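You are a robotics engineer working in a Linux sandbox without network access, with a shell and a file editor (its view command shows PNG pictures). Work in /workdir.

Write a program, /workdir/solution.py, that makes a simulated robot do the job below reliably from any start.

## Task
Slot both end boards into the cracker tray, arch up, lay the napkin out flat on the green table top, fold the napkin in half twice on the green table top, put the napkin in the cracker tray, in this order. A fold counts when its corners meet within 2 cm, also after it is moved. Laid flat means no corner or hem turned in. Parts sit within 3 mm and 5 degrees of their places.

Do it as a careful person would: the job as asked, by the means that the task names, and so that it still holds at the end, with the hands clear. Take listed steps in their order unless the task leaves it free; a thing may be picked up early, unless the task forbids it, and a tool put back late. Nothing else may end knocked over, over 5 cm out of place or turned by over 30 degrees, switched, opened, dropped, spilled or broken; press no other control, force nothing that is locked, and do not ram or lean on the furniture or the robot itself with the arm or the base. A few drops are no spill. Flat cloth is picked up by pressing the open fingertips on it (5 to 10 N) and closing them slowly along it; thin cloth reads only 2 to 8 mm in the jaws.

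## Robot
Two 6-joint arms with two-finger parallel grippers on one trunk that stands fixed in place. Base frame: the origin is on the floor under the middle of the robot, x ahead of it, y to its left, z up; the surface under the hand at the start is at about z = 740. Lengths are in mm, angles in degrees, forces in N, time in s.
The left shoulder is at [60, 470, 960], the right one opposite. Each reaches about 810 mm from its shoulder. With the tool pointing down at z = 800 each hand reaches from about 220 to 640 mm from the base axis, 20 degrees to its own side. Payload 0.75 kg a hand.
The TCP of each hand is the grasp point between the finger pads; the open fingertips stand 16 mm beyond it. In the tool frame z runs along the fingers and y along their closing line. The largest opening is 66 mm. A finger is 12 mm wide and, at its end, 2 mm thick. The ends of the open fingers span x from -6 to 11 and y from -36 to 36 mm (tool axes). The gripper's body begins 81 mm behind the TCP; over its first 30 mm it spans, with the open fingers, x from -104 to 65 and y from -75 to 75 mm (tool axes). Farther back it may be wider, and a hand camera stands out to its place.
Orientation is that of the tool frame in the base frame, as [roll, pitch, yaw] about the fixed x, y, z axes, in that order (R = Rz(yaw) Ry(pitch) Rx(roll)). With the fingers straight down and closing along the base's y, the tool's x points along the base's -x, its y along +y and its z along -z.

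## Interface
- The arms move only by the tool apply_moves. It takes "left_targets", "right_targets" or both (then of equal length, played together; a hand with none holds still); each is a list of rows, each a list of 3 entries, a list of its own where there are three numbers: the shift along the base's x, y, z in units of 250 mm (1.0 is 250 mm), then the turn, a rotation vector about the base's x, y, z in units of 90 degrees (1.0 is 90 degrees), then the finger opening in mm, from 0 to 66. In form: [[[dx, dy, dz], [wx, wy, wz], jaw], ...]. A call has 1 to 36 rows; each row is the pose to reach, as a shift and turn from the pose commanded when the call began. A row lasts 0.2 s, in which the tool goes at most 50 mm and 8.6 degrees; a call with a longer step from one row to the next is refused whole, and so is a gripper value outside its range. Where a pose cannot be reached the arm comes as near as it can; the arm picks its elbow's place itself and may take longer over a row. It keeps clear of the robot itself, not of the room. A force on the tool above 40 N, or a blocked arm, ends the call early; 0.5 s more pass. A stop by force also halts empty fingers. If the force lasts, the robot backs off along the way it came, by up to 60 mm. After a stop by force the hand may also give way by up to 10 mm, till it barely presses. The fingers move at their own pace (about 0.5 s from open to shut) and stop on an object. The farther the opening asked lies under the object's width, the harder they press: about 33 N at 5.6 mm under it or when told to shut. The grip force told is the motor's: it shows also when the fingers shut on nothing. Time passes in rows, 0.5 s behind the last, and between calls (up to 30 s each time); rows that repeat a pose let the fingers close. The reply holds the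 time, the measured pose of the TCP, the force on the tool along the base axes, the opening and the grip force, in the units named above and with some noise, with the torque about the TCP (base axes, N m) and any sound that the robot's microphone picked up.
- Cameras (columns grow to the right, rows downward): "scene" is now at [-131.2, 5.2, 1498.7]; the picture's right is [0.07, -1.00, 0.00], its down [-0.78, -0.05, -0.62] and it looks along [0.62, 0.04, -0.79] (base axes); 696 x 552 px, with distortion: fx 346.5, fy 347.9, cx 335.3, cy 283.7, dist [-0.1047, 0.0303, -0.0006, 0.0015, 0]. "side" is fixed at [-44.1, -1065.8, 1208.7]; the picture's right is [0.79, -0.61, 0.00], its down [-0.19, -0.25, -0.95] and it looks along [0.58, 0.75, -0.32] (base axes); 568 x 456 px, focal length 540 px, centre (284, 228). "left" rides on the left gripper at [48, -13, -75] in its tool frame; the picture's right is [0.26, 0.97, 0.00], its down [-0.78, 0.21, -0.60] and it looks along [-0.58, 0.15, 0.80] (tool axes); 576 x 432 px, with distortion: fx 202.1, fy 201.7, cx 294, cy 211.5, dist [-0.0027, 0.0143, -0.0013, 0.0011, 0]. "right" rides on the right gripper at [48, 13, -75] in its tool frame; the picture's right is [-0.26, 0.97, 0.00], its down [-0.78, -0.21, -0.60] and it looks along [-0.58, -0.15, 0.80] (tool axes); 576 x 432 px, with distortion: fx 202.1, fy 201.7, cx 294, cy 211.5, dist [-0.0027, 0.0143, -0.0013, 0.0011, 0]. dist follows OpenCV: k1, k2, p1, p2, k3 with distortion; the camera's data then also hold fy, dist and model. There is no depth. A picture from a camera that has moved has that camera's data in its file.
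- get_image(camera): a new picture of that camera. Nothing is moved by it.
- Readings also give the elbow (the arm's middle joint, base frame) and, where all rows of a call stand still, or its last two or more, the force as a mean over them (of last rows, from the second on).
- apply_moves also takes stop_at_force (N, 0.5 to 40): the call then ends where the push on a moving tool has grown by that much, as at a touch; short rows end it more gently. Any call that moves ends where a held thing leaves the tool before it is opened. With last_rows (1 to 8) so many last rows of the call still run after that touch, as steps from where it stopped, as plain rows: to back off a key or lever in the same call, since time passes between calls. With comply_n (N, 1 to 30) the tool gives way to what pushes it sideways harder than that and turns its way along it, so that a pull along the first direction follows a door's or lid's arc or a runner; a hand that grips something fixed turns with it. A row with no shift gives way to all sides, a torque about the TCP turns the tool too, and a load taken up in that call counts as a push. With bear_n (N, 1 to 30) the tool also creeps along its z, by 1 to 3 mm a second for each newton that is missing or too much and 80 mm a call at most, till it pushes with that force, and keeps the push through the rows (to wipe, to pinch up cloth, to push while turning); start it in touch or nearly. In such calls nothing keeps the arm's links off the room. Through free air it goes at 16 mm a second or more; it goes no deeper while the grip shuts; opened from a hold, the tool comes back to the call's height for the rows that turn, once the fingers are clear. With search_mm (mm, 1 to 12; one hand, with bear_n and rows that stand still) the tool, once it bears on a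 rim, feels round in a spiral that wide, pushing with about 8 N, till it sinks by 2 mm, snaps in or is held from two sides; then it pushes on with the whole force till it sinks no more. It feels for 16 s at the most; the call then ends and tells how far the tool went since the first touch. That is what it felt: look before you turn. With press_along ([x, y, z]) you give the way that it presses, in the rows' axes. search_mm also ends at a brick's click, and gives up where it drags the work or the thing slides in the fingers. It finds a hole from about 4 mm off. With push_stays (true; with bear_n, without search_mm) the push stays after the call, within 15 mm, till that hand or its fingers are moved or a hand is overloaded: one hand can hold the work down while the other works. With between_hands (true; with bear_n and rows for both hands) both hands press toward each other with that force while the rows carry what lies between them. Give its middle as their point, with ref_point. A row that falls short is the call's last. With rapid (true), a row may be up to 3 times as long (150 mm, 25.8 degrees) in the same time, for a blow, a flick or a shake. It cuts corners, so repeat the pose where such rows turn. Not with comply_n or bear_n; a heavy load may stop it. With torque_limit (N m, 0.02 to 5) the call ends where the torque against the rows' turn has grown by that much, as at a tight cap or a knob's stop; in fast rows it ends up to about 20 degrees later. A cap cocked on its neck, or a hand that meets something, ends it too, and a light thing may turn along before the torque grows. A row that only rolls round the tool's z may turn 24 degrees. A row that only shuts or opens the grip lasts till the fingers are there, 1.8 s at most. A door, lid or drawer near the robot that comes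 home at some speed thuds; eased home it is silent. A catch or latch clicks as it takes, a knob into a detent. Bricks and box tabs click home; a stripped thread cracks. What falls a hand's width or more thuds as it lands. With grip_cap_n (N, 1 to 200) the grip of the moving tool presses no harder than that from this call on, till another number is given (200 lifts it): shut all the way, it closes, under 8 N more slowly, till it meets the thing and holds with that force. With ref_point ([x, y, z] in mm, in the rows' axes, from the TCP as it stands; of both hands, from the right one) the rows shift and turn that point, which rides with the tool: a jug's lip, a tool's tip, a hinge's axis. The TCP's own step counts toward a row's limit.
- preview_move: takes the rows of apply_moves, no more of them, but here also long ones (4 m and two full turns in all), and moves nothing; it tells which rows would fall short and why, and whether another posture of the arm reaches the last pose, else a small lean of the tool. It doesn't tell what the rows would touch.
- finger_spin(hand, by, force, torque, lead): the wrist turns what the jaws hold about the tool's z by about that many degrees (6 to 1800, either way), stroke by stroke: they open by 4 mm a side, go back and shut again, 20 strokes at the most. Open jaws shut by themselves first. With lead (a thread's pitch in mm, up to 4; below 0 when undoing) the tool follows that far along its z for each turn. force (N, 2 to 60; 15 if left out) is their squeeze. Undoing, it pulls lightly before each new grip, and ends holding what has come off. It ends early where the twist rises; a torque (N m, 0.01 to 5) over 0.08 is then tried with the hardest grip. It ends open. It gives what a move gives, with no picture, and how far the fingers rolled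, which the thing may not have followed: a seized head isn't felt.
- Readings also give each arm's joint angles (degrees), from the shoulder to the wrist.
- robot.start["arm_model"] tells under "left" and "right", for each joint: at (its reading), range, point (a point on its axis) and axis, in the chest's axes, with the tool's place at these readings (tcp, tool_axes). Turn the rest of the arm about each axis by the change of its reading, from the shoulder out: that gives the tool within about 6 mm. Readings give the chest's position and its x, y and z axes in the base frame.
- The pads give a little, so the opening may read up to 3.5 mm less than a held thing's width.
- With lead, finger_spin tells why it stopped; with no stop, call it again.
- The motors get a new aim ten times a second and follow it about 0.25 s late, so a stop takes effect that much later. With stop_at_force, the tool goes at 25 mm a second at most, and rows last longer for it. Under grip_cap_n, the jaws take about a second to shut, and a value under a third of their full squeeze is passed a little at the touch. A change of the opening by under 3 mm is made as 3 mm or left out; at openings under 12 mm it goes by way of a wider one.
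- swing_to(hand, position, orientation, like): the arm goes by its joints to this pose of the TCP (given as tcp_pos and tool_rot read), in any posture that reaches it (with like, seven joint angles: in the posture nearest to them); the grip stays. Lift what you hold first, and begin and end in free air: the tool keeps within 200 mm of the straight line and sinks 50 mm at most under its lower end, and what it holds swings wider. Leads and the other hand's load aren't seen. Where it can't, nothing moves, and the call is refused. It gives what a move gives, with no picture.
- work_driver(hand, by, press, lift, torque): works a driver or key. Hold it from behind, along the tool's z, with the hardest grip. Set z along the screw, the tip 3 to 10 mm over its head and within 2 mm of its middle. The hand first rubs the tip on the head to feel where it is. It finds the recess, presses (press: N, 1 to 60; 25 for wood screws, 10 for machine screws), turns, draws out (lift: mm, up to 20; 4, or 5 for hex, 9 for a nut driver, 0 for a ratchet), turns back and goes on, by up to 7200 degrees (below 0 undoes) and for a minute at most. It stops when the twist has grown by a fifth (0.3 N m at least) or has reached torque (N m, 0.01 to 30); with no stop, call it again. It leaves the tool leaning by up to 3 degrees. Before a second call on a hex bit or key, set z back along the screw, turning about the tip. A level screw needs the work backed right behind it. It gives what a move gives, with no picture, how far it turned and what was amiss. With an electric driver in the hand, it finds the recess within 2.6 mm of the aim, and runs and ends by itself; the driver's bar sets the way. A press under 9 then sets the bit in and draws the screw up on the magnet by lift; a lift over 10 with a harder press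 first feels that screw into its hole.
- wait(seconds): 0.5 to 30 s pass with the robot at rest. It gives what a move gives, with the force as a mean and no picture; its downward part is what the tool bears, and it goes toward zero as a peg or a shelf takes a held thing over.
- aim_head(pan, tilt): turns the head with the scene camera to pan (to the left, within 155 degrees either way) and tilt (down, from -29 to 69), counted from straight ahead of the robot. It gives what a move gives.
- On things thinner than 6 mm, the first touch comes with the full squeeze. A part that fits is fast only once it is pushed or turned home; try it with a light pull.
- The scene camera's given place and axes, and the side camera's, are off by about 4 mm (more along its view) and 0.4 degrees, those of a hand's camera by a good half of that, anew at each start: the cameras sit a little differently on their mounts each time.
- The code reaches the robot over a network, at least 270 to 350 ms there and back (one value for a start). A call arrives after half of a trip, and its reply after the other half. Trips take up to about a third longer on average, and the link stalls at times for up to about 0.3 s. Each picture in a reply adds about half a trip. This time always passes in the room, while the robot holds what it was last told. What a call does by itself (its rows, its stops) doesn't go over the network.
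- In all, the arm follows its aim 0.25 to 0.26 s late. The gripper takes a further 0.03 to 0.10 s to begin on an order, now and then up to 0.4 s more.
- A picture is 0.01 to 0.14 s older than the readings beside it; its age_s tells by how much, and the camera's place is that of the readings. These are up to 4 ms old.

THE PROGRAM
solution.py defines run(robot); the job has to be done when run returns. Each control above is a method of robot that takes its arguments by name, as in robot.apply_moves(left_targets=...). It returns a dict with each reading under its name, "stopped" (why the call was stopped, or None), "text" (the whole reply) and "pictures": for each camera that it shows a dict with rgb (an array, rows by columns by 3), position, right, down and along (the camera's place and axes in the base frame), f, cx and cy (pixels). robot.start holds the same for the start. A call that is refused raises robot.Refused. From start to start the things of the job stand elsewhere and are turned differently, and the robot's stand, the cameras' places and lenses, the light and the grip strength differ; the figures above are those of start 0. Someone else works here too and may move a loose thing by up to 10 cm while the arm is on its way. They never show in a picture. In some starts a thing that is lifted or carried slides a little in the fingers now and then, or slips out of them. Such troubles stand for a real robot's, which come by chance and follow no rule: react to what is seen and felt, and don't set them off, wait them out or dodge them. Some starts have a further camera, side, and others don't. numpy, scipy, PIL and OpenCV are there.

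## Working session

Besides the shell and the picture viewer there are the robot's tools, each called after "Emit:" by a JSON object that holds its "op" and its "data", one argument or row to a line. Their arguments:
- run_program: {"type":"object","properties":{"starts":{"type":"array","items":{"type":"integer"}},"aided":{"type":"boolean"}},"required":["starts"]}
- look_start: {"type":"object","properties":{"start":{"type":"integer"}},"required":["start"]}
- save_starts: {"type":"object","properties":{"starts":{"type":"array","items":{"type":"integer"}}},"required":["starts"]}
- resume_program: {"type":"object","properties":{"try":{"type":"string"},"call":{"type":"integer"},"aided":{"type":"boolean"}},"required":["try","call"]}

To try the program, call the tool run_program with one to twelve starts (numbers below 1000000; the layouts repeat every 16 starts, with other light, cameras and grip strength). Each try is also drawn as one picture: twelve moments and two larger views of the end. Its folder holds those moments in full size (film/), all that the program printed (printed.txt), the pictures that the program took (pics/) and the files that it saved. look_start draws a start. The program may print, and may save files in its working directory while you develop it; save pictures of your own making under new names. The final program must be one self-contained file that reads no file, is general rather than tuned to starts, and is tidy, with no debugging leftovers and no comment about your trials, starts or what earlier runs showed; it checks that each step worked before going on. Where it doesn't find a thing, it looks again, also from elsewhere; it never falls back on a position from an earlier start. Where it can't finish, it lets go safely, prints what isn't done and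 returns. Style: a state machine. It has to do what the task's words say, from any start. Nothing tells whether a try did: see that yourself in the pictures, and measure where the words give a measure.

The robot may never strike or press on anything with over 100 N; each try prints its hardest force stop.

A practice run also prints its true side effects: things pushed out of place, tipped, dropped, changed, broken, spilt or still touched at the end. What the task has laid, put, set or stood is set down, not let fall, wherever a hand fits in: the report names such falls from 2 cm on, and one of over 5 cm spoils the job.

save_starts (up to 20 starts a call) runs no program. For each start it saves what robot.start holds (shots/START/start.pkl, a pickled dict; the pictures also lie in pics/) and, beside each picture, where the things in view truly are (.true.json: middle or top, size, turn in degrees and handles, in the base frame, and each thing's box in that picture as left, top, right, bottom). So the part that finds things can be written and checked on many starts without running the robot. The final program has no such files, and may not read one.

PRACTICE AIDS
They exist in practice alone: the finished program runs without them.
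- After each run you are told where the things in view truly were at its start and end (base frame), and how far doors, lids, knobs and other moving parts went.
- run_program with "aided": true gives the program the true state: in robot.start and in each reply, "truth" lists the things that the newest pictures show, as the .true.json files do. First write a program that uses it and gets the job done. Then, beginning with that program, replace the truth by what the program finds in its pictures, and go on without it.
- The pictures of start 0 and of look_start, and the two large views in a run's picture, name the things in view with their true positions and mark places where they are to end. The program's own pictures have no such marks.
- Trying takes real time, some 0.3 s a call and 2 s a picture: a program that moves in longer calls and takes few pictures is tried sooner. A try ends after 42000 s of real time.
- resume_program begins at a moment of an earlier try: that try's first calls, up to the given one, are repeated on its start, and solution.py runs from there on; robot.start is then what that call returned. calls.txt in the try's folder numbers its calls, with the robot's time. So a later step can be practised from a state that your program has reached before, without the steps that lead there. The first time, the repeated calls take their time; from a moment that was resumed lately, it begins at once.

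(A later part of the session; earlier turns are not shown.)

```bash
cd /workdir; cat dev/variants.py; echo ------; cat dev/e48.py; ls runs | tail -15
```

```text
FIRST=1
def v0(J,H,P,go,say,finish):
    M=BASE(H.rim)
    go(M[:2],first=True)
    for m in M[2:]: go([m])
    for a in (55,45,35): go([(a,a,12,45,10)],speed=50,tag='push',hold=1)
    go([(66,66,12,45,10)],speed=50,tag='pull',hold=1); finish()
VARIANTS=[('base+square',v0)]
------
import glob
BASE=lambda rim:[(-125,-52,rim+42,0,0),(-60,-50,rim+58,8,0),(0,-18,rim/3+88,28,0),(46,36,72,40,4),(70,68,40,45,8),(76,76,12,45,10)]
exec(open('/workdir/dev/variants.py').read())
def experiment(R):
    J=Job(R); restorejob(J,'/workdir/runs/067_start64/state_190.pkl'); arm=J.right; arm.jaw=0.0; arm.floor=0.8; J.left.jaw=12.
    k=len(glob.glob('/workdir/runs/0*_start64/calls.txt'))-FIRST; name,f=VARIANTS[min(max(k,0),len(VARIANTS)-1)]
    J.track_tray(J.rig.look()); H=Haul(J.tray_pose,np.array([380.,-5,740])); ahead=yaw_of(H.frame); about=180*(arm.pose[:3,0]@H.direction<0)
    def P(inward,aside,height,yaw,lean): return arm.nearest(tip_pose(H.place(inward,aside,height+arm.floor),ahead+about+H.side*yaw,lean,ahead+H.side*yaw))
    def say(tag):
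        n=R.thing('napkin')[0]; C=np.array(n['own_corners']); L=apply(inverse(H.frame),C)*[1,H.side,1]
        print(name,tag,(apply(inverse(H.frame),arm.tip)*[1,H.side,1]).round().astype(int),' '.join('(%d,%d,%d)'%tuple(c) for c in L.round()),'top',int(n['top_z']-740),'d',int(spatial.distance.pdist(C).max()))
    def go(marks,speed=90,first=False,tag='',hold=0):
        ps=[P(*m) for m in marks]
        if first: ps=[arm.nearest(shifted(blend(arm.pose,ps[0],0.5),UP*10))]+ps
        J.rig.move({arm:ps},speed=speed,hold=hold); say(tag)
    def finish(look=True):
        J.hands.release([arm],gap=PINCH_GAP); say('released')
        if look: J.rig.travel({arm:P(-62,-62,70,225,0)},jaw=66,height=860); J.rig.look(arm)
    f(J,H,P,go,say,finish); keepjob(J)
065_start61
065_start62
066_start53
067_start64
067_start65
067_start66
067_start67
067_start68
067_start70
067_start71
067_start74
067_start76
067_start77
067_start78
067_start79
```

Emit:
{"op": "resume_program", "data": {
  "try": "067_start64",
  "call": 204,
  "aided": true
}}

```text
start 64: the program ran to its end; ended at 487 s after 14 calls; force stops 0; side effects: none; picture: runs/068_start64/film.png
truly, at the start (base frame, mm): cracker tray middle [418.0, -350.0, 761.0], turned -8.0 degrees; end board middle [612.0, -293.0, 775.0], turned -100.0 degrees; end board middle [655.0, -301.0, 775.0], turned -100.0 degrees; napkin middle [425.0, 376.0, 759.0], its own corners [[376.0, 390.0, 740.0], [350.0, 308.0, 741.0], [526.0, 376.0, 741.0], [437.0, 501.0, 741.0]], 28% lying open; green table top top [595.0, 40.0, 740.0], turned -90.0 degrees; cracker tray top [418.0, -350.0, 748.0], turned -8.0 degrees
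truly, at the end (base frame, mm): cracker tray middle [417.0, -350.0, 761.0], turned -8.0 degrees; end board middle [401.0, -464.0, 777.0], turned -8.0 degrees; end board middle [432.0, -234.0, 777.0], turned -8.0 degrees; napkin middle [417.0, -344.0, 758.0], its own corners [[356.0, -249.0, 754.0], [342.0, -269.0, 749.0], [395.0, -238.0, 767.0], [362.0, -248.0, 749.0]], 23% lying open; green table top top [595.0, 40.0, 740.0], turned -90.0 degrees; cracker tray top [417.0, -350.0, 748.0], turned -8.0 degrees; board rack middle [627.0, -297.0, 749.0], turned -100.0 degrees; wooden piston middle [400.0, -635.0, 763.0], turned -90.0 degrees; perforated sleeve middle [535.0, -665.0, 775.0], turned -90.0 degrees
base+square  [-63 -51 125] (-223,-38,3) (-215,-63,1) (-223,-43,1) (-221,-47,1) top 143 d 25
base+square  [  1 -19 110] (-161,-73,1) (-151,-96,9) (-164,-42,2) (-157,-71,1) top 129 d 55
base+square  [46 37 72] (-111,-76,25) (-97,-91,9) (-104,-41,40) (-111,-69,23) top 90 d 58
base+square  [69 69 42] (-89,-64,14) (-67,-79,9) (-111,-28,18) (-89,-58,9) top 63 d 68
base+square  [75 75 15] (-84,-61,14) (-61,-75,9) (-109,-26,15) (-85,-57,9) top 48 d 69
base+square push [57 58 15] (-94,-70,14) (-72,-84,9) (-111,-32,24) (-95,-64,9) top 50 d 67
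base+square push [46 46 15] (-105,-80,14) (-83,-94,9) (-104,-45,28) (-106,-74,9) top 50 d 56
base+square push [35 35 14] (-111,-86,17) (-92,-100,9) (-100,-49,30) (-112,-80,14) top 53 d 56
base+square pull [58 65 12] (-90,-75,14) (-67,-85,9) (-107,-37,27) (-92,-70,9) top 49 d 64
base+square released [65 61 75] (-91,-76,14) (-69,-87,9) (-107,-38,27) (-93,-70,9) top 47 d 63
calls 14 sim 486 real 287
```

```bash
cd /workdir; ls runs/068_start64 runs/068_start64/pics runs/068_start64/film; cat runs/068_start64/calls.txt | tail -16; cat src/h_plans.py | sed -n '/class Haul/,/^class /p'
```

```text
runs/068_start64:
calls.txt
dev.txt
film
film.png
log.pkl
pics
printed.txt
solution.py
state_14.pkl

runs/068_start64/film:
00_0s.png
01_21s.png
02_50s.png
03_74s.png
04_98s.png
05_124s.png
06_171s.png
07_217s.png
08_275s.png
09_348s.png
10_431s.png
11_487s.png

runs/068_start64/pics:
248_scene.json
248_scene.png
262_right.json
262_right.png
203 456.4 s apply_moves
204 457.7 s apply_moves
205 458.0 s get_image
206 461.8 s apply_moves
207 463.5 s apply_moves
208 465.4 s apply_moves
209 466.9 s apply_moves
210 468.2 s apply_moves
211 469.8 s apply_moves
212 471.3 s apply_moves
213 472.7 s apply_moves
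214 474.8 s apply_moves
215 477.1 s apply_moves
216 478.7 s apply_moves
217 486.0 s apply_moves
218 486.4 s get_image
class Haul:
    """The way of the folded napkin, drawn by one corner, over the tray's left side and along a diagonal of its floor."""

    def __init__(self, tray, centre):
        self.frame = pose(tray[:3, 3], rot_z(wrap(yaw_of(tray), 90) - 90))
        over_board = abs(self.frame[:3, 0] @ tray[:3, 1]) > 0.7
        self.rim = TRAY_FLOOR + BOARD_HEIGHT if over_board else WALL_TOP
        self.side = 1 if apply(inverse(self.frame), centre)[1] < 15 else -1
        self.direction = unit((self.place(-125, -52, 0) - centre) * [1, 1, 0])

    def place(self, inward, aside, height):
        return apply(self.frame, [inward, self.side * aside, height])

    def path(self, arm, T):
        """Poses from this one on, or None. The hand stays above the rim until little of the napkin is left outside."""
        marks = [(-125, -52, self.rim + 42, 0, 0), (-60, -50, self.rim + 58, 8, 0), (0, -18, self.rim / 3 + 88, 28, 0),
                 (46, 36, 72, 40, 4), (70, 68, 40, 45, 8), (76, 76, TRAY_FLOOR + 4, 45, 10)]
        ahead, about = yaw_of(self.frame), 180 * (T[:3, 0] @ self.direction < 0)
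        poses = [tip_pose(self.place(inward, aside, height + arm.floor), ahead + about + self.side * yaw, lean, ahead + self.side * yaw)
                 for inward, aside, height, yaw, lean in marks]
        poses = [arm.nearest(P) for P in [shifted(blend(T, poses[0], 0.5), UP * 10)] + poses]
        return poses if min(map(arm.slack, poses)) > 0 and arm.follows([T] + poses) else None


def plan_twist(table, arms, cloth, outward, tray):
    """(arm, first pose, last pose) for open fingertips that turn this corner of the folded napkin toward the tray; or None."""
    centre, places, found = cloth.corners.mean(axis=0), [], []
    for shift in itertools.product(range(-30, 31, 6), range(-30, 31, 6), [0]):
        direction = Haul(tray, centre + shift).direction
        corners = centre + shift + HALF_DIAGONAL * np.array([heading(bearing(direction) + 90 * k) for k in range(4)])
        gap = tray_distance(tray, corners[0]) - 50
        places.append((np.dot(table.crowding(corners, 8, table.near + 6), [0.2, 0.2]) + max(gap / 90, -gap / 8) ** 2
                       + (np.linalg.norm(shift) / 28) ** 2, np.array(shift), wrap(bearing(direction) - bearing(outward))))
    _, shift, angle = min(places, key=lambda place: place[0])
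    for arm, yaw, lean in itertools.product(arms, range(0, 360, 15), (0, 10, 20)):
        first, last = (touch_pose(centre + part * shift, yaw + part * angle, lean, None, WIDE_GAP) for part in (0, 1))
        slack = min(table.bears(arm, blend(first, last, part), WIDE_GAP) for part in (0, 0.5, 1))
        if slack > 0 and abs(arm.joints(first)[5] - arm.joints(last)[5]) < abs(angle) + 30:
            found.append((effort(arm, first, slack) + effort(arm, last, slack) + lean / 10, arm, first, last))
    return min(found, key=lambda option: option[0])[1:] if found else None


def plan_straddle(table, pinning, arm, corner, outward, suits=lambda T: True):
    """Poses for an arm's open fingertips on either side of the napkin's corner and the other's on the opposite one; or None."""
    stances = table.stances(arm, corner - outward * BITE_DEPTH, bearing(outward) + 90, WIDE_GAP)
    pins = table.strokes(pinning, [corner - outward * (2 * HALF_DIAGONAL - PIN_INSET)])
    choice = best_together({pinning: [(cost, T) for cost, (T,) in pins],
                            arm: [(cost + 4 * (T[:3, 0] @ outward < 0), T) for cost, T in stances if suits(T)]}, WIDE_GAP)
    return choice and choice[1]
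```

View /workdir/runs/068_start64/film.png

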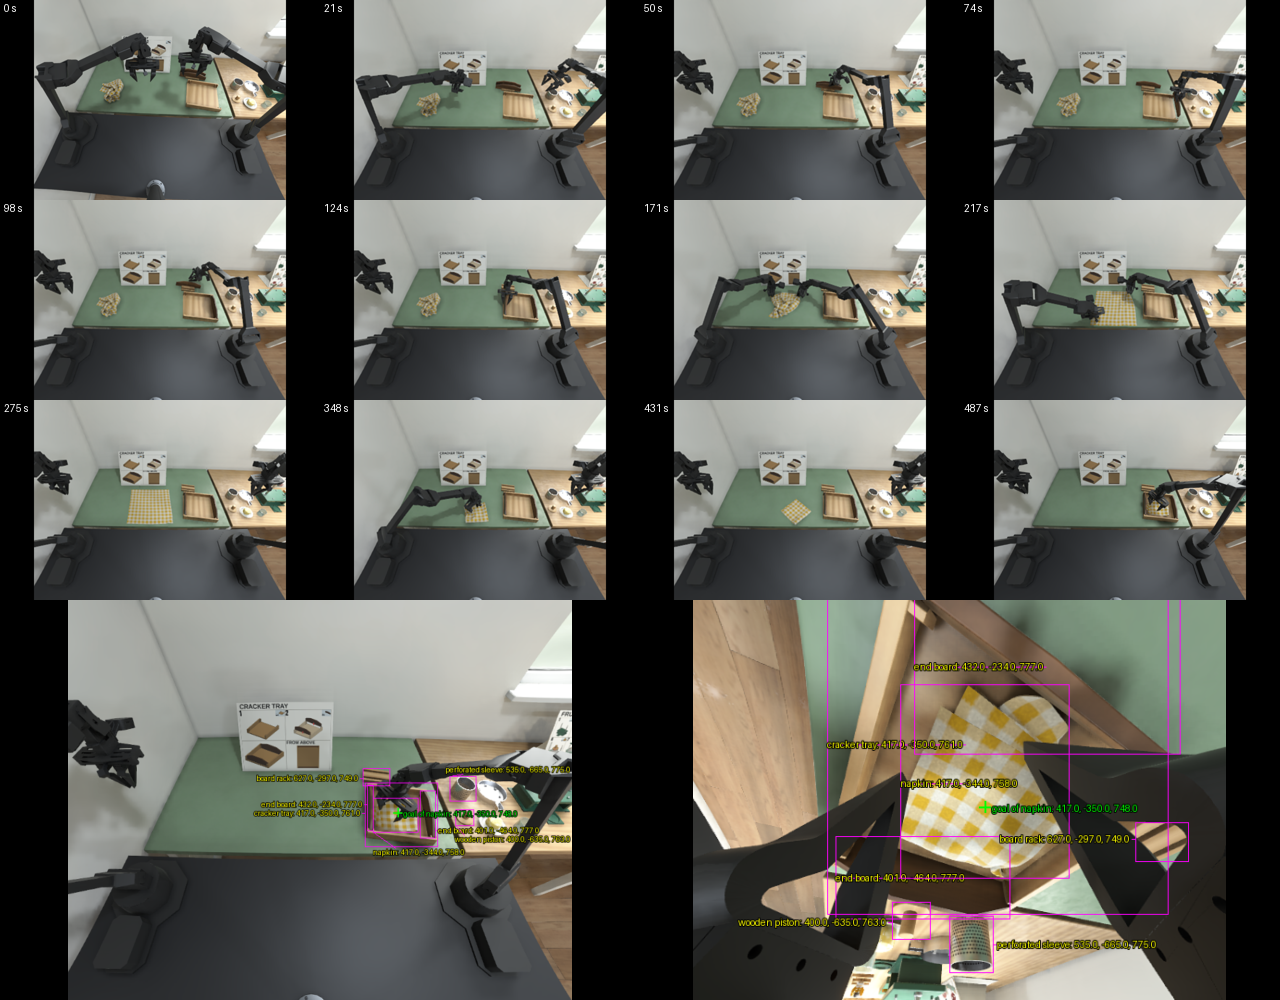

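```bash
cd /workdir; ls -l --time-style=full-iso runs/068_start64 | head; cat src/j_job.py
```

```text
total 1340
-rw-r--r-- 1 agent agent    4973 1970-01-01 00:00:00.000000000 +0000 calls.txt
-rw-r--r-- 1 agent agent     117 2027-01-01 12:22:41.818679271 +0000 dev.txt
drwxr-xr-x 2 agent agent    4096 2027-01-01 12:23:44.278676466 +0000 film
-rw-r--r-- 1 agent agent 1136703 1970-01-01 00:00:00.000000000 +0000 film.png
-rw-r--r-- 1 agent agent   59779 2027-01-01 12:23:05.688802761 +0000 log.pkl
drwxr-xr-x 2 agent agent    4096 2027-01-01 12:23:05.654164887 +0000 pics
-rw-r--r-- 1 agent agent     939 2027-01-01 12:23:05.688802761 +0000 printed.txt
-rw-r--r-- 1 agent agent  143088 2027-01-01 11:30:42.874819339 +0000 solution.py
-rw-r--r-- 1 agent agent    2444 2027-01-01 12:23:05.688117040 +0000 state_14.pkl


# ---------------------------------------------------------------- the job

STEPS = ("slot both end boards into the tray", "lay the napkin out flat", "fold the napkin twice", "put the napkin in the tray")
GAZES = ((0.0, 52.0), (-12.0, 55.0), (12.0, 49.0))
ASIDE = (0.0, 220.0, 0.0)

# Per state: how often it may be entered, and the state that follows a setback in it.
STATES = {
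    "orient": (4, "orient"), "fetch_board": (8, "count_boards"), "seat_board": (10, "count_boards"),
    "count_boards": (14, "count_boards"), "spread": (80, "set_down"), "drag": (14, "set_down"), "peel": (8, "set_down"),
    "hang": (22, "set_down"), "turn": (24, "set_down"), "shove": (24, "set_down"), "draw_back": (24, "set_down"),
    "smooth": (12, "set_down"), "fold": (8, "set_down"), "check_fold": (40, "set_down"), "aim": (14, "set_down"),
    "gather": (10, "set_down"), "stow": (10, "set_down"), "inspect": (10, "inspect"),
    "retrieve": (6, "set_down"), "set_down": (24, "set_down"), "give_up": (2, "give_up")}


class Job:
    """The state machine: each state is a method that returns the name of the next."""

    def __init__(self, robot):
        self.rig = Rig(robot)
        self.arms = self.left, self.right = self.rig.left, self.rig.right
        self.joiner, self.hands = Joiner(self.rig, self.right), Hands(self.rig)
        self.steps_done, self.visits, self.setbacks, self.gaze = 0, dict.fromkeys(STATES, 0), dict.fromkeys(STATES, 0), 0
        self.tray, self.seated, self.slot, self.rack_moved = None, [], None, pose()
        self.table, self.cloth, self.home, self.goal, self.rest = None, None, None, None, None
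        self.leading, self.moves, self.open_corner, self.aims = np.zeros(3), [], None, 0

    def run(self):
        state = "orient"
        while state != "done":
            state = self.step(state)
        print("Not done: " + "; ".join(STEPS[self.steps_done:]) if self.steps_done < len(STEPS) else "The job is done.")

    def step(self, state):
        limit, recovery = STATES[state]
        self.visits[state] += 1
        if self.visits[state] > limit:
            return "done" if state == "give_up" else "give_up"
        try:
            return getattr(self, state)()
        except Setback as setback:
            print(f"{state}: {setback}")
            self.setbacks[state] += 1
            return recovery

    # ------------------------------------------------------------ looking

    @property
    def tray_pose(self):
        return self.tray[0].frame.world

    def search(self, find, name):
        """What find makes of a scene picture; as long as that is None, the head looks from another direction."""
        for _ in GAZES:
            found = find(self.rig.look())
            if found is not None:
                return found
            self.gaze = (self.gaze + 1) % len(GAZES)
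            self.rig.call("aim_head", pan=GAZES[self.gaze][0], tilt=GAZES[self.gaze][1])
        raise Setback(f"{name} is not to be seen")

    def track_tray(self, shot):
        """Brings the tray's place up to date; returns the picture if that shows it."""
        if self.tray is not None:
            tray = tray_bodies(self.tray_pose, self.seated)
            if best_fit([shot], [tray], outline=(5, 3), edge=(2, 1.5))[1] > 0.55:
                self.tray = tray
                return shot
        T = find_tray(shot, self.seated)
        if T is None:
            return None
        self.tray = tray_bodies(T, self.seated)
        return shot

    def view_napkin(self):
        """Looks at the table with the hands out of the way; the cloth is None if the napkin is all in the tray."""
        def find(shot):
            table = self.track_tray(shot) and Table(shot, self.tray_pose)
            return table if table and (table.cloth is not None or table.stowed is not None or table.draped) else None

        self.rig.park(*self.arms)
        self.table = self.search(find, "the napkin")
        self.cloth = None if self.table.cloth is None else Cloth(self.table)
        self.home = free_middle(self.table)
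        return self.table, self.cloth

    def orient(self):
        """Finds the tray, and calibrates both arms and all cameras on it."""
        rig, left, right = self.rig, self.left, self.right
        rig.park(left, right)
        rig.call("aim_head", pan=GAZES[self.gaze][0], tilt=GAZES[self.gaze][1])
        self.search(self.track_tray, "the tray")
        tray = self.tray_pose
        middle, views = tray[:3, 3] + UP * 20, []
        for group in ([(right, middle + [-80, -40, 350], 180, 8), (left, [380, 330, 1000], 90, 52)],
                      [(right, middle + [-60, 230, 260], 90, 48)],
                      [(right, middle + [40, -120, 280], 90, 0), (left, [450, 150, 1000], 45, 50)],
                      [(right, middle + [-100, -200, 300], 230, 45), (left, [330, 20, 1000], 100, 45)]):
            rig.travel({arm: arm.nearest(viewing_pose(middle, np.array(eye), yaw, slant)) for arm, eye, yaw, slant in group})
            for arm, *_ in group:
                shot = rig.look(arm, 15, 5)
                mount = measure_mount(shot, arm)
                if fit([shot], [Body(TRAY, Frame(tray))], outline=(40, 30, 20, 10, 5)).min() > 0.5:
                    views.append((arm, arm.q.copy(), shot, mount))
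        rig.park(left, right)
        self.tray = tray_bodies(calibrate(rig, rig.look(), views, tray), ())
        return "fetch_board"

    # ------------------------------------------------------------ the boards

    def fetch_board(self):
        """Takes the nearest board out of the rack."""
        def find(shot):
            rack = self.track_tray(shot) and find_rack(shot, [-1, 1][len(self.seated):], self.tray)
            return rack and (rack, Table(shot, self.tray_pose))

        self.rig.park(self.right)
        rack, table = self.search(find, "the rack")
        self.slot = max({-1, 1} - set(self.seated), key=lambda side: apart(self.tray_pose @ slot_pose(side), rack[0].frame.world)[0])
        rack = self.joiner.take(rack, *plan_fetch(self.right, rack, self.tray, self.slot), self.tray)
        move, T = plan_pull(self.right, rack, self.joiner.grip, self.tray, table, self.rack_moved)
        if not np.allclose(move, pose()):
            self.joiner.pull(T)
            self.rack_moved = self.rack_moved @ move
        self.joiner.lift()
        return "seat_board"

    def seat_board(self):
        """Slots the board in the hand into the tray."""
        ways = ways_to_seat(self.right, self.right.pose, self.joiner.grip, self.tray, self.slot, -2.0)
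        if not ways:
            raise Setback("the slot is out of reach")
        tray = self.joiner.seat(self.tray, ways[0][1], self.seated)
        self.seated.append(self.slot)
        self.tray = tray_bodies(tray[0].frame.world, self.seated)
        return self.after_boards()

    def count_boards(self):
        """After a setback: goes on with a board that is still in the fingers, or else looks which slots are filled."""
        if self.joiner.grip is not None and self.joiner.holds():
            self.joiner.lift()
            self.search(self.track_tray, "the tray")
            return "seat_board"
        self.joiner.back_off()
        self.rig.park(self.right)
        self.seated = seated_boards(self.search(self.track_tray, "the tray"), self.tray_pose)
        self.tray = tray_bodies(self.tray_pose, self.seated)
        return self.after_boards()

    def after_boards(self):
        if len(self.seated) < 2:
            return "fetch_board"
        self.steps_done = 1
        return "spread"

    # ------------------------------------------------------------ laying the napkin flat

    def spread(self):
        """Looks at the napkin and decides how to get it flat."""
        table, cloth = self.view_napkin()
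        self.steps_done, self.goal = 1, self.home
        if cloth is None or (table.stowed is not None or table.draped) and cloth.share < 0.3:
            return "retrieve"
        lenience = min(1 + 0.04 * max(len(self.moves) - 8, 0), 1.4)
        if cloth.outline[:, 0].min() > table.near + 4:
            if cloth.flaws(cloth.ears if self.just("smooth") else ()) < lenience:
                self.steps_done = 2
                return "fold"
            if self.just("shove") and cloth.flaws(cloth.ears) < lenience:
                return "smooth"
        if cloth.nearly_open and sum(move in ("turn", "shove") for move in self.moves[-9:]) < 9:
            if cloth.worst_hem(self.leading) != NEAR_HEM and not self.just("turn"):
                return "turn"
            if not self.just("shove", "shove"):
                return "shove"
        if not cloth.nearly_open and self.moves[-4:].count("hang") >= 3 and "drag" not in self.moves[-4:]:
            self.goal = self.home + ASIDE
        if np.linalg.norm(cloth.middle - self.goal) > 130:
            return "drag"
        return "peel" if cloth.share < 0.35 and any(map(self.just, ("fold", "hang", "stow"))) else "hang"

    def just(self, *moves):
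        """Whether these were the last things done to the napkin."""
        return tuple(self.moves[-len(moves):]) == moves

    def note(self, move):
        self.moves.append(move)
        self.open_corner = None

    def drag(self):
        """Slides the napkin over the table by its foremost part, which also loosens a heap."""
        strokes = plan_drag(self.table, self.cloth, self.arms, self.goal)
        if strokes is None:
            raise Setback("the napkin is out of reach")
        self.note("drag")
        self.hands.draw(strokes)
        self.leading = np.zeros(3)
        return "spread"

    def peel(self):
        """Opens a folded or tightly heaped napkin by carrying its uppermost corner over the rest."""
        plan = plan_peel(self.table, self.cloth, self.left, heading(-90) if self.open_corner is None else self.open_corner)
        if plan is None:
            return "hang"
        self.note("peel")
        self.hands.take(plan[0])
        self.hands.follow(plan[1], speed=130)
        self.hands.release([self.left])
        self.leading = np.zeros(3)
        return "spread"

    def hang(self):
        """Lifts the napkin by the ends of its most hem-like edge, stretches it and lays it out."""
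        margin = CORNER_INSET + 5 * self.setbacks["hang"] % 15
        edges = self.cloth.edges(self.leading)
        plan = plan_hang(self.table, edges, self.cloth, self.arms, self.home, margin)
        if edges and edges[0][0] < 4 and (plan is None or plan[0] > edges[0][0] + 3.5) and not self.just("swivel"):
            strokes = plan_swivel(self.table, self.cloth, self.arms, self.home, *edges[0][1:])
            if strokes:
                self.note("swivel")
                self.hands.draw(strokes)
                self.leading = np.zeros(3)
                return "spread"
        if plan is None:
            self.goal = self.home + ASIDE
            return "drag"
        _, poses, way = plan
        self.note("hang")
        self.hands.take(poses)
        paths = plan_lift(self.table, self.pair(), self.home)
        if paths is None:
            raise Setback("the napkin cannot be lifted")
        self.hands.follow(paths, speed=130, hold=2)
        self.hands.stretch(self.left, self.right)
        lay, paths = plan_opening(self.table, self.pair(), self.home, way)
        self.hands.lay_out(paths, lay.travel)
        self.leading = lay.travel
        return "spread"

    def pair(self):
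        return Pair({arm: arm.pose for arm in self.arms})

    def turn(self):
        """Gives the napkin a quarter turn on the table, to bring its worst hem toward the robot."""
        self.note("turn")
        rest = resting_place(self.table, self.arms, self.home)
        for way in {RIGHT_HEM: [-1], FAR_HEM: [-1, 1], LEFT_HEM: [1]}[self.cloth.worst_hem(self.leading)]:
            spin = 90 * way + wrap(bearing(rest[1] - rest[0]) - bearing(self.cloth.normals[FAR_HEM]))
            strokes = plan_turn(self.table, self.cloth, self.arms, rest.mean(axis=0), spin)
            if strokes:
                self.hands.draw(strokes)
                self.leading = rot_z(90 * way) @ self.leading
                return "spread"
        return "hang"

    def shove(self):
        """Pushes the napkin over the table's near edge, where a hem that is turned in drops open."""
        self.note("shove")
        self.rest = resting_place(self.table, self.arms, self.home)
        strokes = plan_shove(self.table, self.cloth, self.arms, self.rest)
        if strokes is None:
            return "hang"
        self.hands.draw(strokes)
        return "draw_back"

    def draw_back(self):
        """Draws the napkin back onto the table by its far corners, which pulls it smooth."""
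        table, cloth = self.view_napkin()
        strokes = cloth and plan_draw_back(table, cloth, self.arms, self.rest)
        if not strokes:
            return "spread" if cloth is None else "drag"
        self.hands.draw(strokes)
        return "spread"

    def smooth(self):
        """Strokes corner tips that stand up outward and presses them flat."""
        self.note("smooth")
        for k in self.cloth.ears:
            stroke = plan_smoothing(self.table, self.arms, self.cloth.corners[k], unit(self.cloth.corners[k] - self.cloth.middle))
            if stroke:
                self.hands.smooth(*stroke)
                self.rig.park(stroke[0])
        return "spread"

    # ------------------------------------------------------------ folding and stowing

    def fold(self):
        """Lifts the napkin by its middle line and lays it down doubled; then swings one end of the crease onto the other."""
        left, right = self.arms
        plan = plan_fold(self.table, self.arms, self.cloth.corners, self.tray_pose)
        if plan is None or self.setbacks["fold"] % 3 == 2:
            self.setbacks["fold"] += plan is not None
            return "hang" if self.just("shove", "shove") else "shove"
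        poses, lay, paths = plan
        self.note("fold")
        self.hands.take(poses)
        self.hands.lay_fold(paths)
        other_end = right.tip
        self.hands.release([right], 14 * lay.travel)
        self.rig.park(right)
        swing = swing_path(self.table, left, left.pose, other_end, lay.travel)
        if swing is None:
            raise Setback("the second fold is out of reach")
        self.hands.follow(swing, 0, -3, speed=100)
        self.hands.follow(swing, -3, None, speed=100)
        self.hands.release([left], 14 * lay.travel)
        self.open_corner, self.aims = -unit(lay.travel + lay.across), 0
        return "check_fold"

    def check_fold(self):
        """Looks whether the napkin is a neat quarter, and whether its closed corner points to the tray."""
        _, cloth = self.view_napkin()
        if cloth is None or not cloth.folded:
            print("The napkin does not lie neatly folded; laying it out again.")
            return "spread"
        corner, outward = cloth.corner_toward(-self.open_corner)
        self.open_corner = -outward
        if self.aims < 3 and (Haul(self.tray_pose, cloth.middle).direction @ outward < math.cos(math.radians(22))
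                              or tray_distance(self.tray_pose, corner) < 22):
            return "aim"
        return "stow" if self.steps_done == 3 else "gather"

    def aim(self):
        """Turns the folded napkin so that its closed corner points to the tray."""
        self.aims += 1
        plan = plan_twist(self.table, self.arms, self.cloth, -self.open_corner, self.tray_pose)
        if plan is None:
            raise Setback("the folded napkin is out of reach")
        self.hands.twist(*plan)
        self.open_corner = rot_z(tool_yaw(plan[2]) - tool_yaw(plan[1])) @ self.open_corner
        return "check_fold"

    def gather(self):
        """Looks at the napkin's four corners from close by and brings them together."""
        corner, outward = self.cloth.corner_toward(self.open_corner)
        poses = plan_straddle(self.table, self.right, self.left, corner, outward)
        if poses is None:
            return "aim" if self.aims < 3 else "spread"
        if not self.hands.gather(poses, self.right, self.left, corner, outward):
            print("The napkin's corners do not meet; laying it out again.")
            return "spread"
        self.steps_done = 3
        return "check_fold"

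    def stow(self):
        """Takes the folded napkin by its closed corner and draws it over the rim into the tray."""
        arm, middle = self.right, self.cloth.middle
        corner, outward = self.cloth.corner_toward(-self.open_corner)
        poses = plan_straddle(self.table, self.left, arm, corner, outward, lambda T: Haul(self.tray_pose, middle).path(arm, T))
        if poses is None:
            return "aim" if self.aims < 3 else "spread"
        self.hands.bite(poses, self.left, arm, corner, outward)
        self.track_tray(self.rig.look())
        path = Haul(self.tray_pose, middle).path(arm, arm.pose)
        if path is None:
            raise Setback("the tray is out of reach with the napkin")
        self.note("stow")
        self.hands.follow({arm: path}, speed=90)
        self.hands.release([arm], gap=PINCH_GAP)
        return "inspect"

    def inspect(self):
        """Looks whether the napkin lies in the tray."""
        table, cloth = self.view_napkin()
        if table.stowed is None or table.draped or cloth is not None and cloth.share > 0.03:
            print("The napkin is not all in the tray; laying it out again.")
            return "spread"
        self.steps_done = 4
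        return "done"

    # ------------------------------------------------------------ recovery

    def retrieve(self):
        """Pinches the napkin where it lies in the tray, to lay it back on the table."""
        depth = depth_in(self.table.stowed & self.table.chart.polygon(apply(self.tray_pose, box([-70, 70], [-70, 70], [0]))))
        point = self.table.chart.place(np.unravel_index(depth.argmax(), depth.shape))
        stances = [stance for along in (0, 45, 90, 135)
                   for stance in self.table.stances(self.right, point, along + 20 * self.visits["retrieve"], level=TRAY_FLOOR)]
        if not stances:
            raise Setback("the napkin is out of reach in the tray")
        self.hands.take({self.right: min(stances, key=lambda stance: stance[0])[1]})
        return "set_down"

    def set_down(self):
        """Lays what the hands still hold of the napkin on the free table, and frees them."""
        holding = [arm for arm in self.arms if holds_cloth(arm)]
        if holding and (max(arm.tip[2] for arm in holding) > TABLE_Z + 70 or tray_distance(self.tray_pose, holding[0].tip) < 1):
            self.open_corner = None
            self.hands.rise([arm for arm in self.arms if arm not in holding and arm.tip[2] < TABLE_Z + 30])
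            self.rig.park(*(arm for arm in self.arms if arm not in holding))
            self.rig.move(plan_setting_down(self.table, holding, self.home), speed=110)
        self.hands.release([arm for arm in self.arms if arm in holding or arm.tip[2] < TABLE_Z + 30], gap=DRAW_GAP)
        return "spread" if self.open_corner is None else "check_fold"

    def give_up(self):
        """Puts down what the hands hold and takes them clear."""
        if self.joiner.grip is not None and self.joiner.holds():
            self.joiner.stand_in(self.tray)
        elif self.table is not None:
            self.set_down()
        self.rig.park(*self.arms)
        return "done"


def run(robot):
    Job(robot).run()
```

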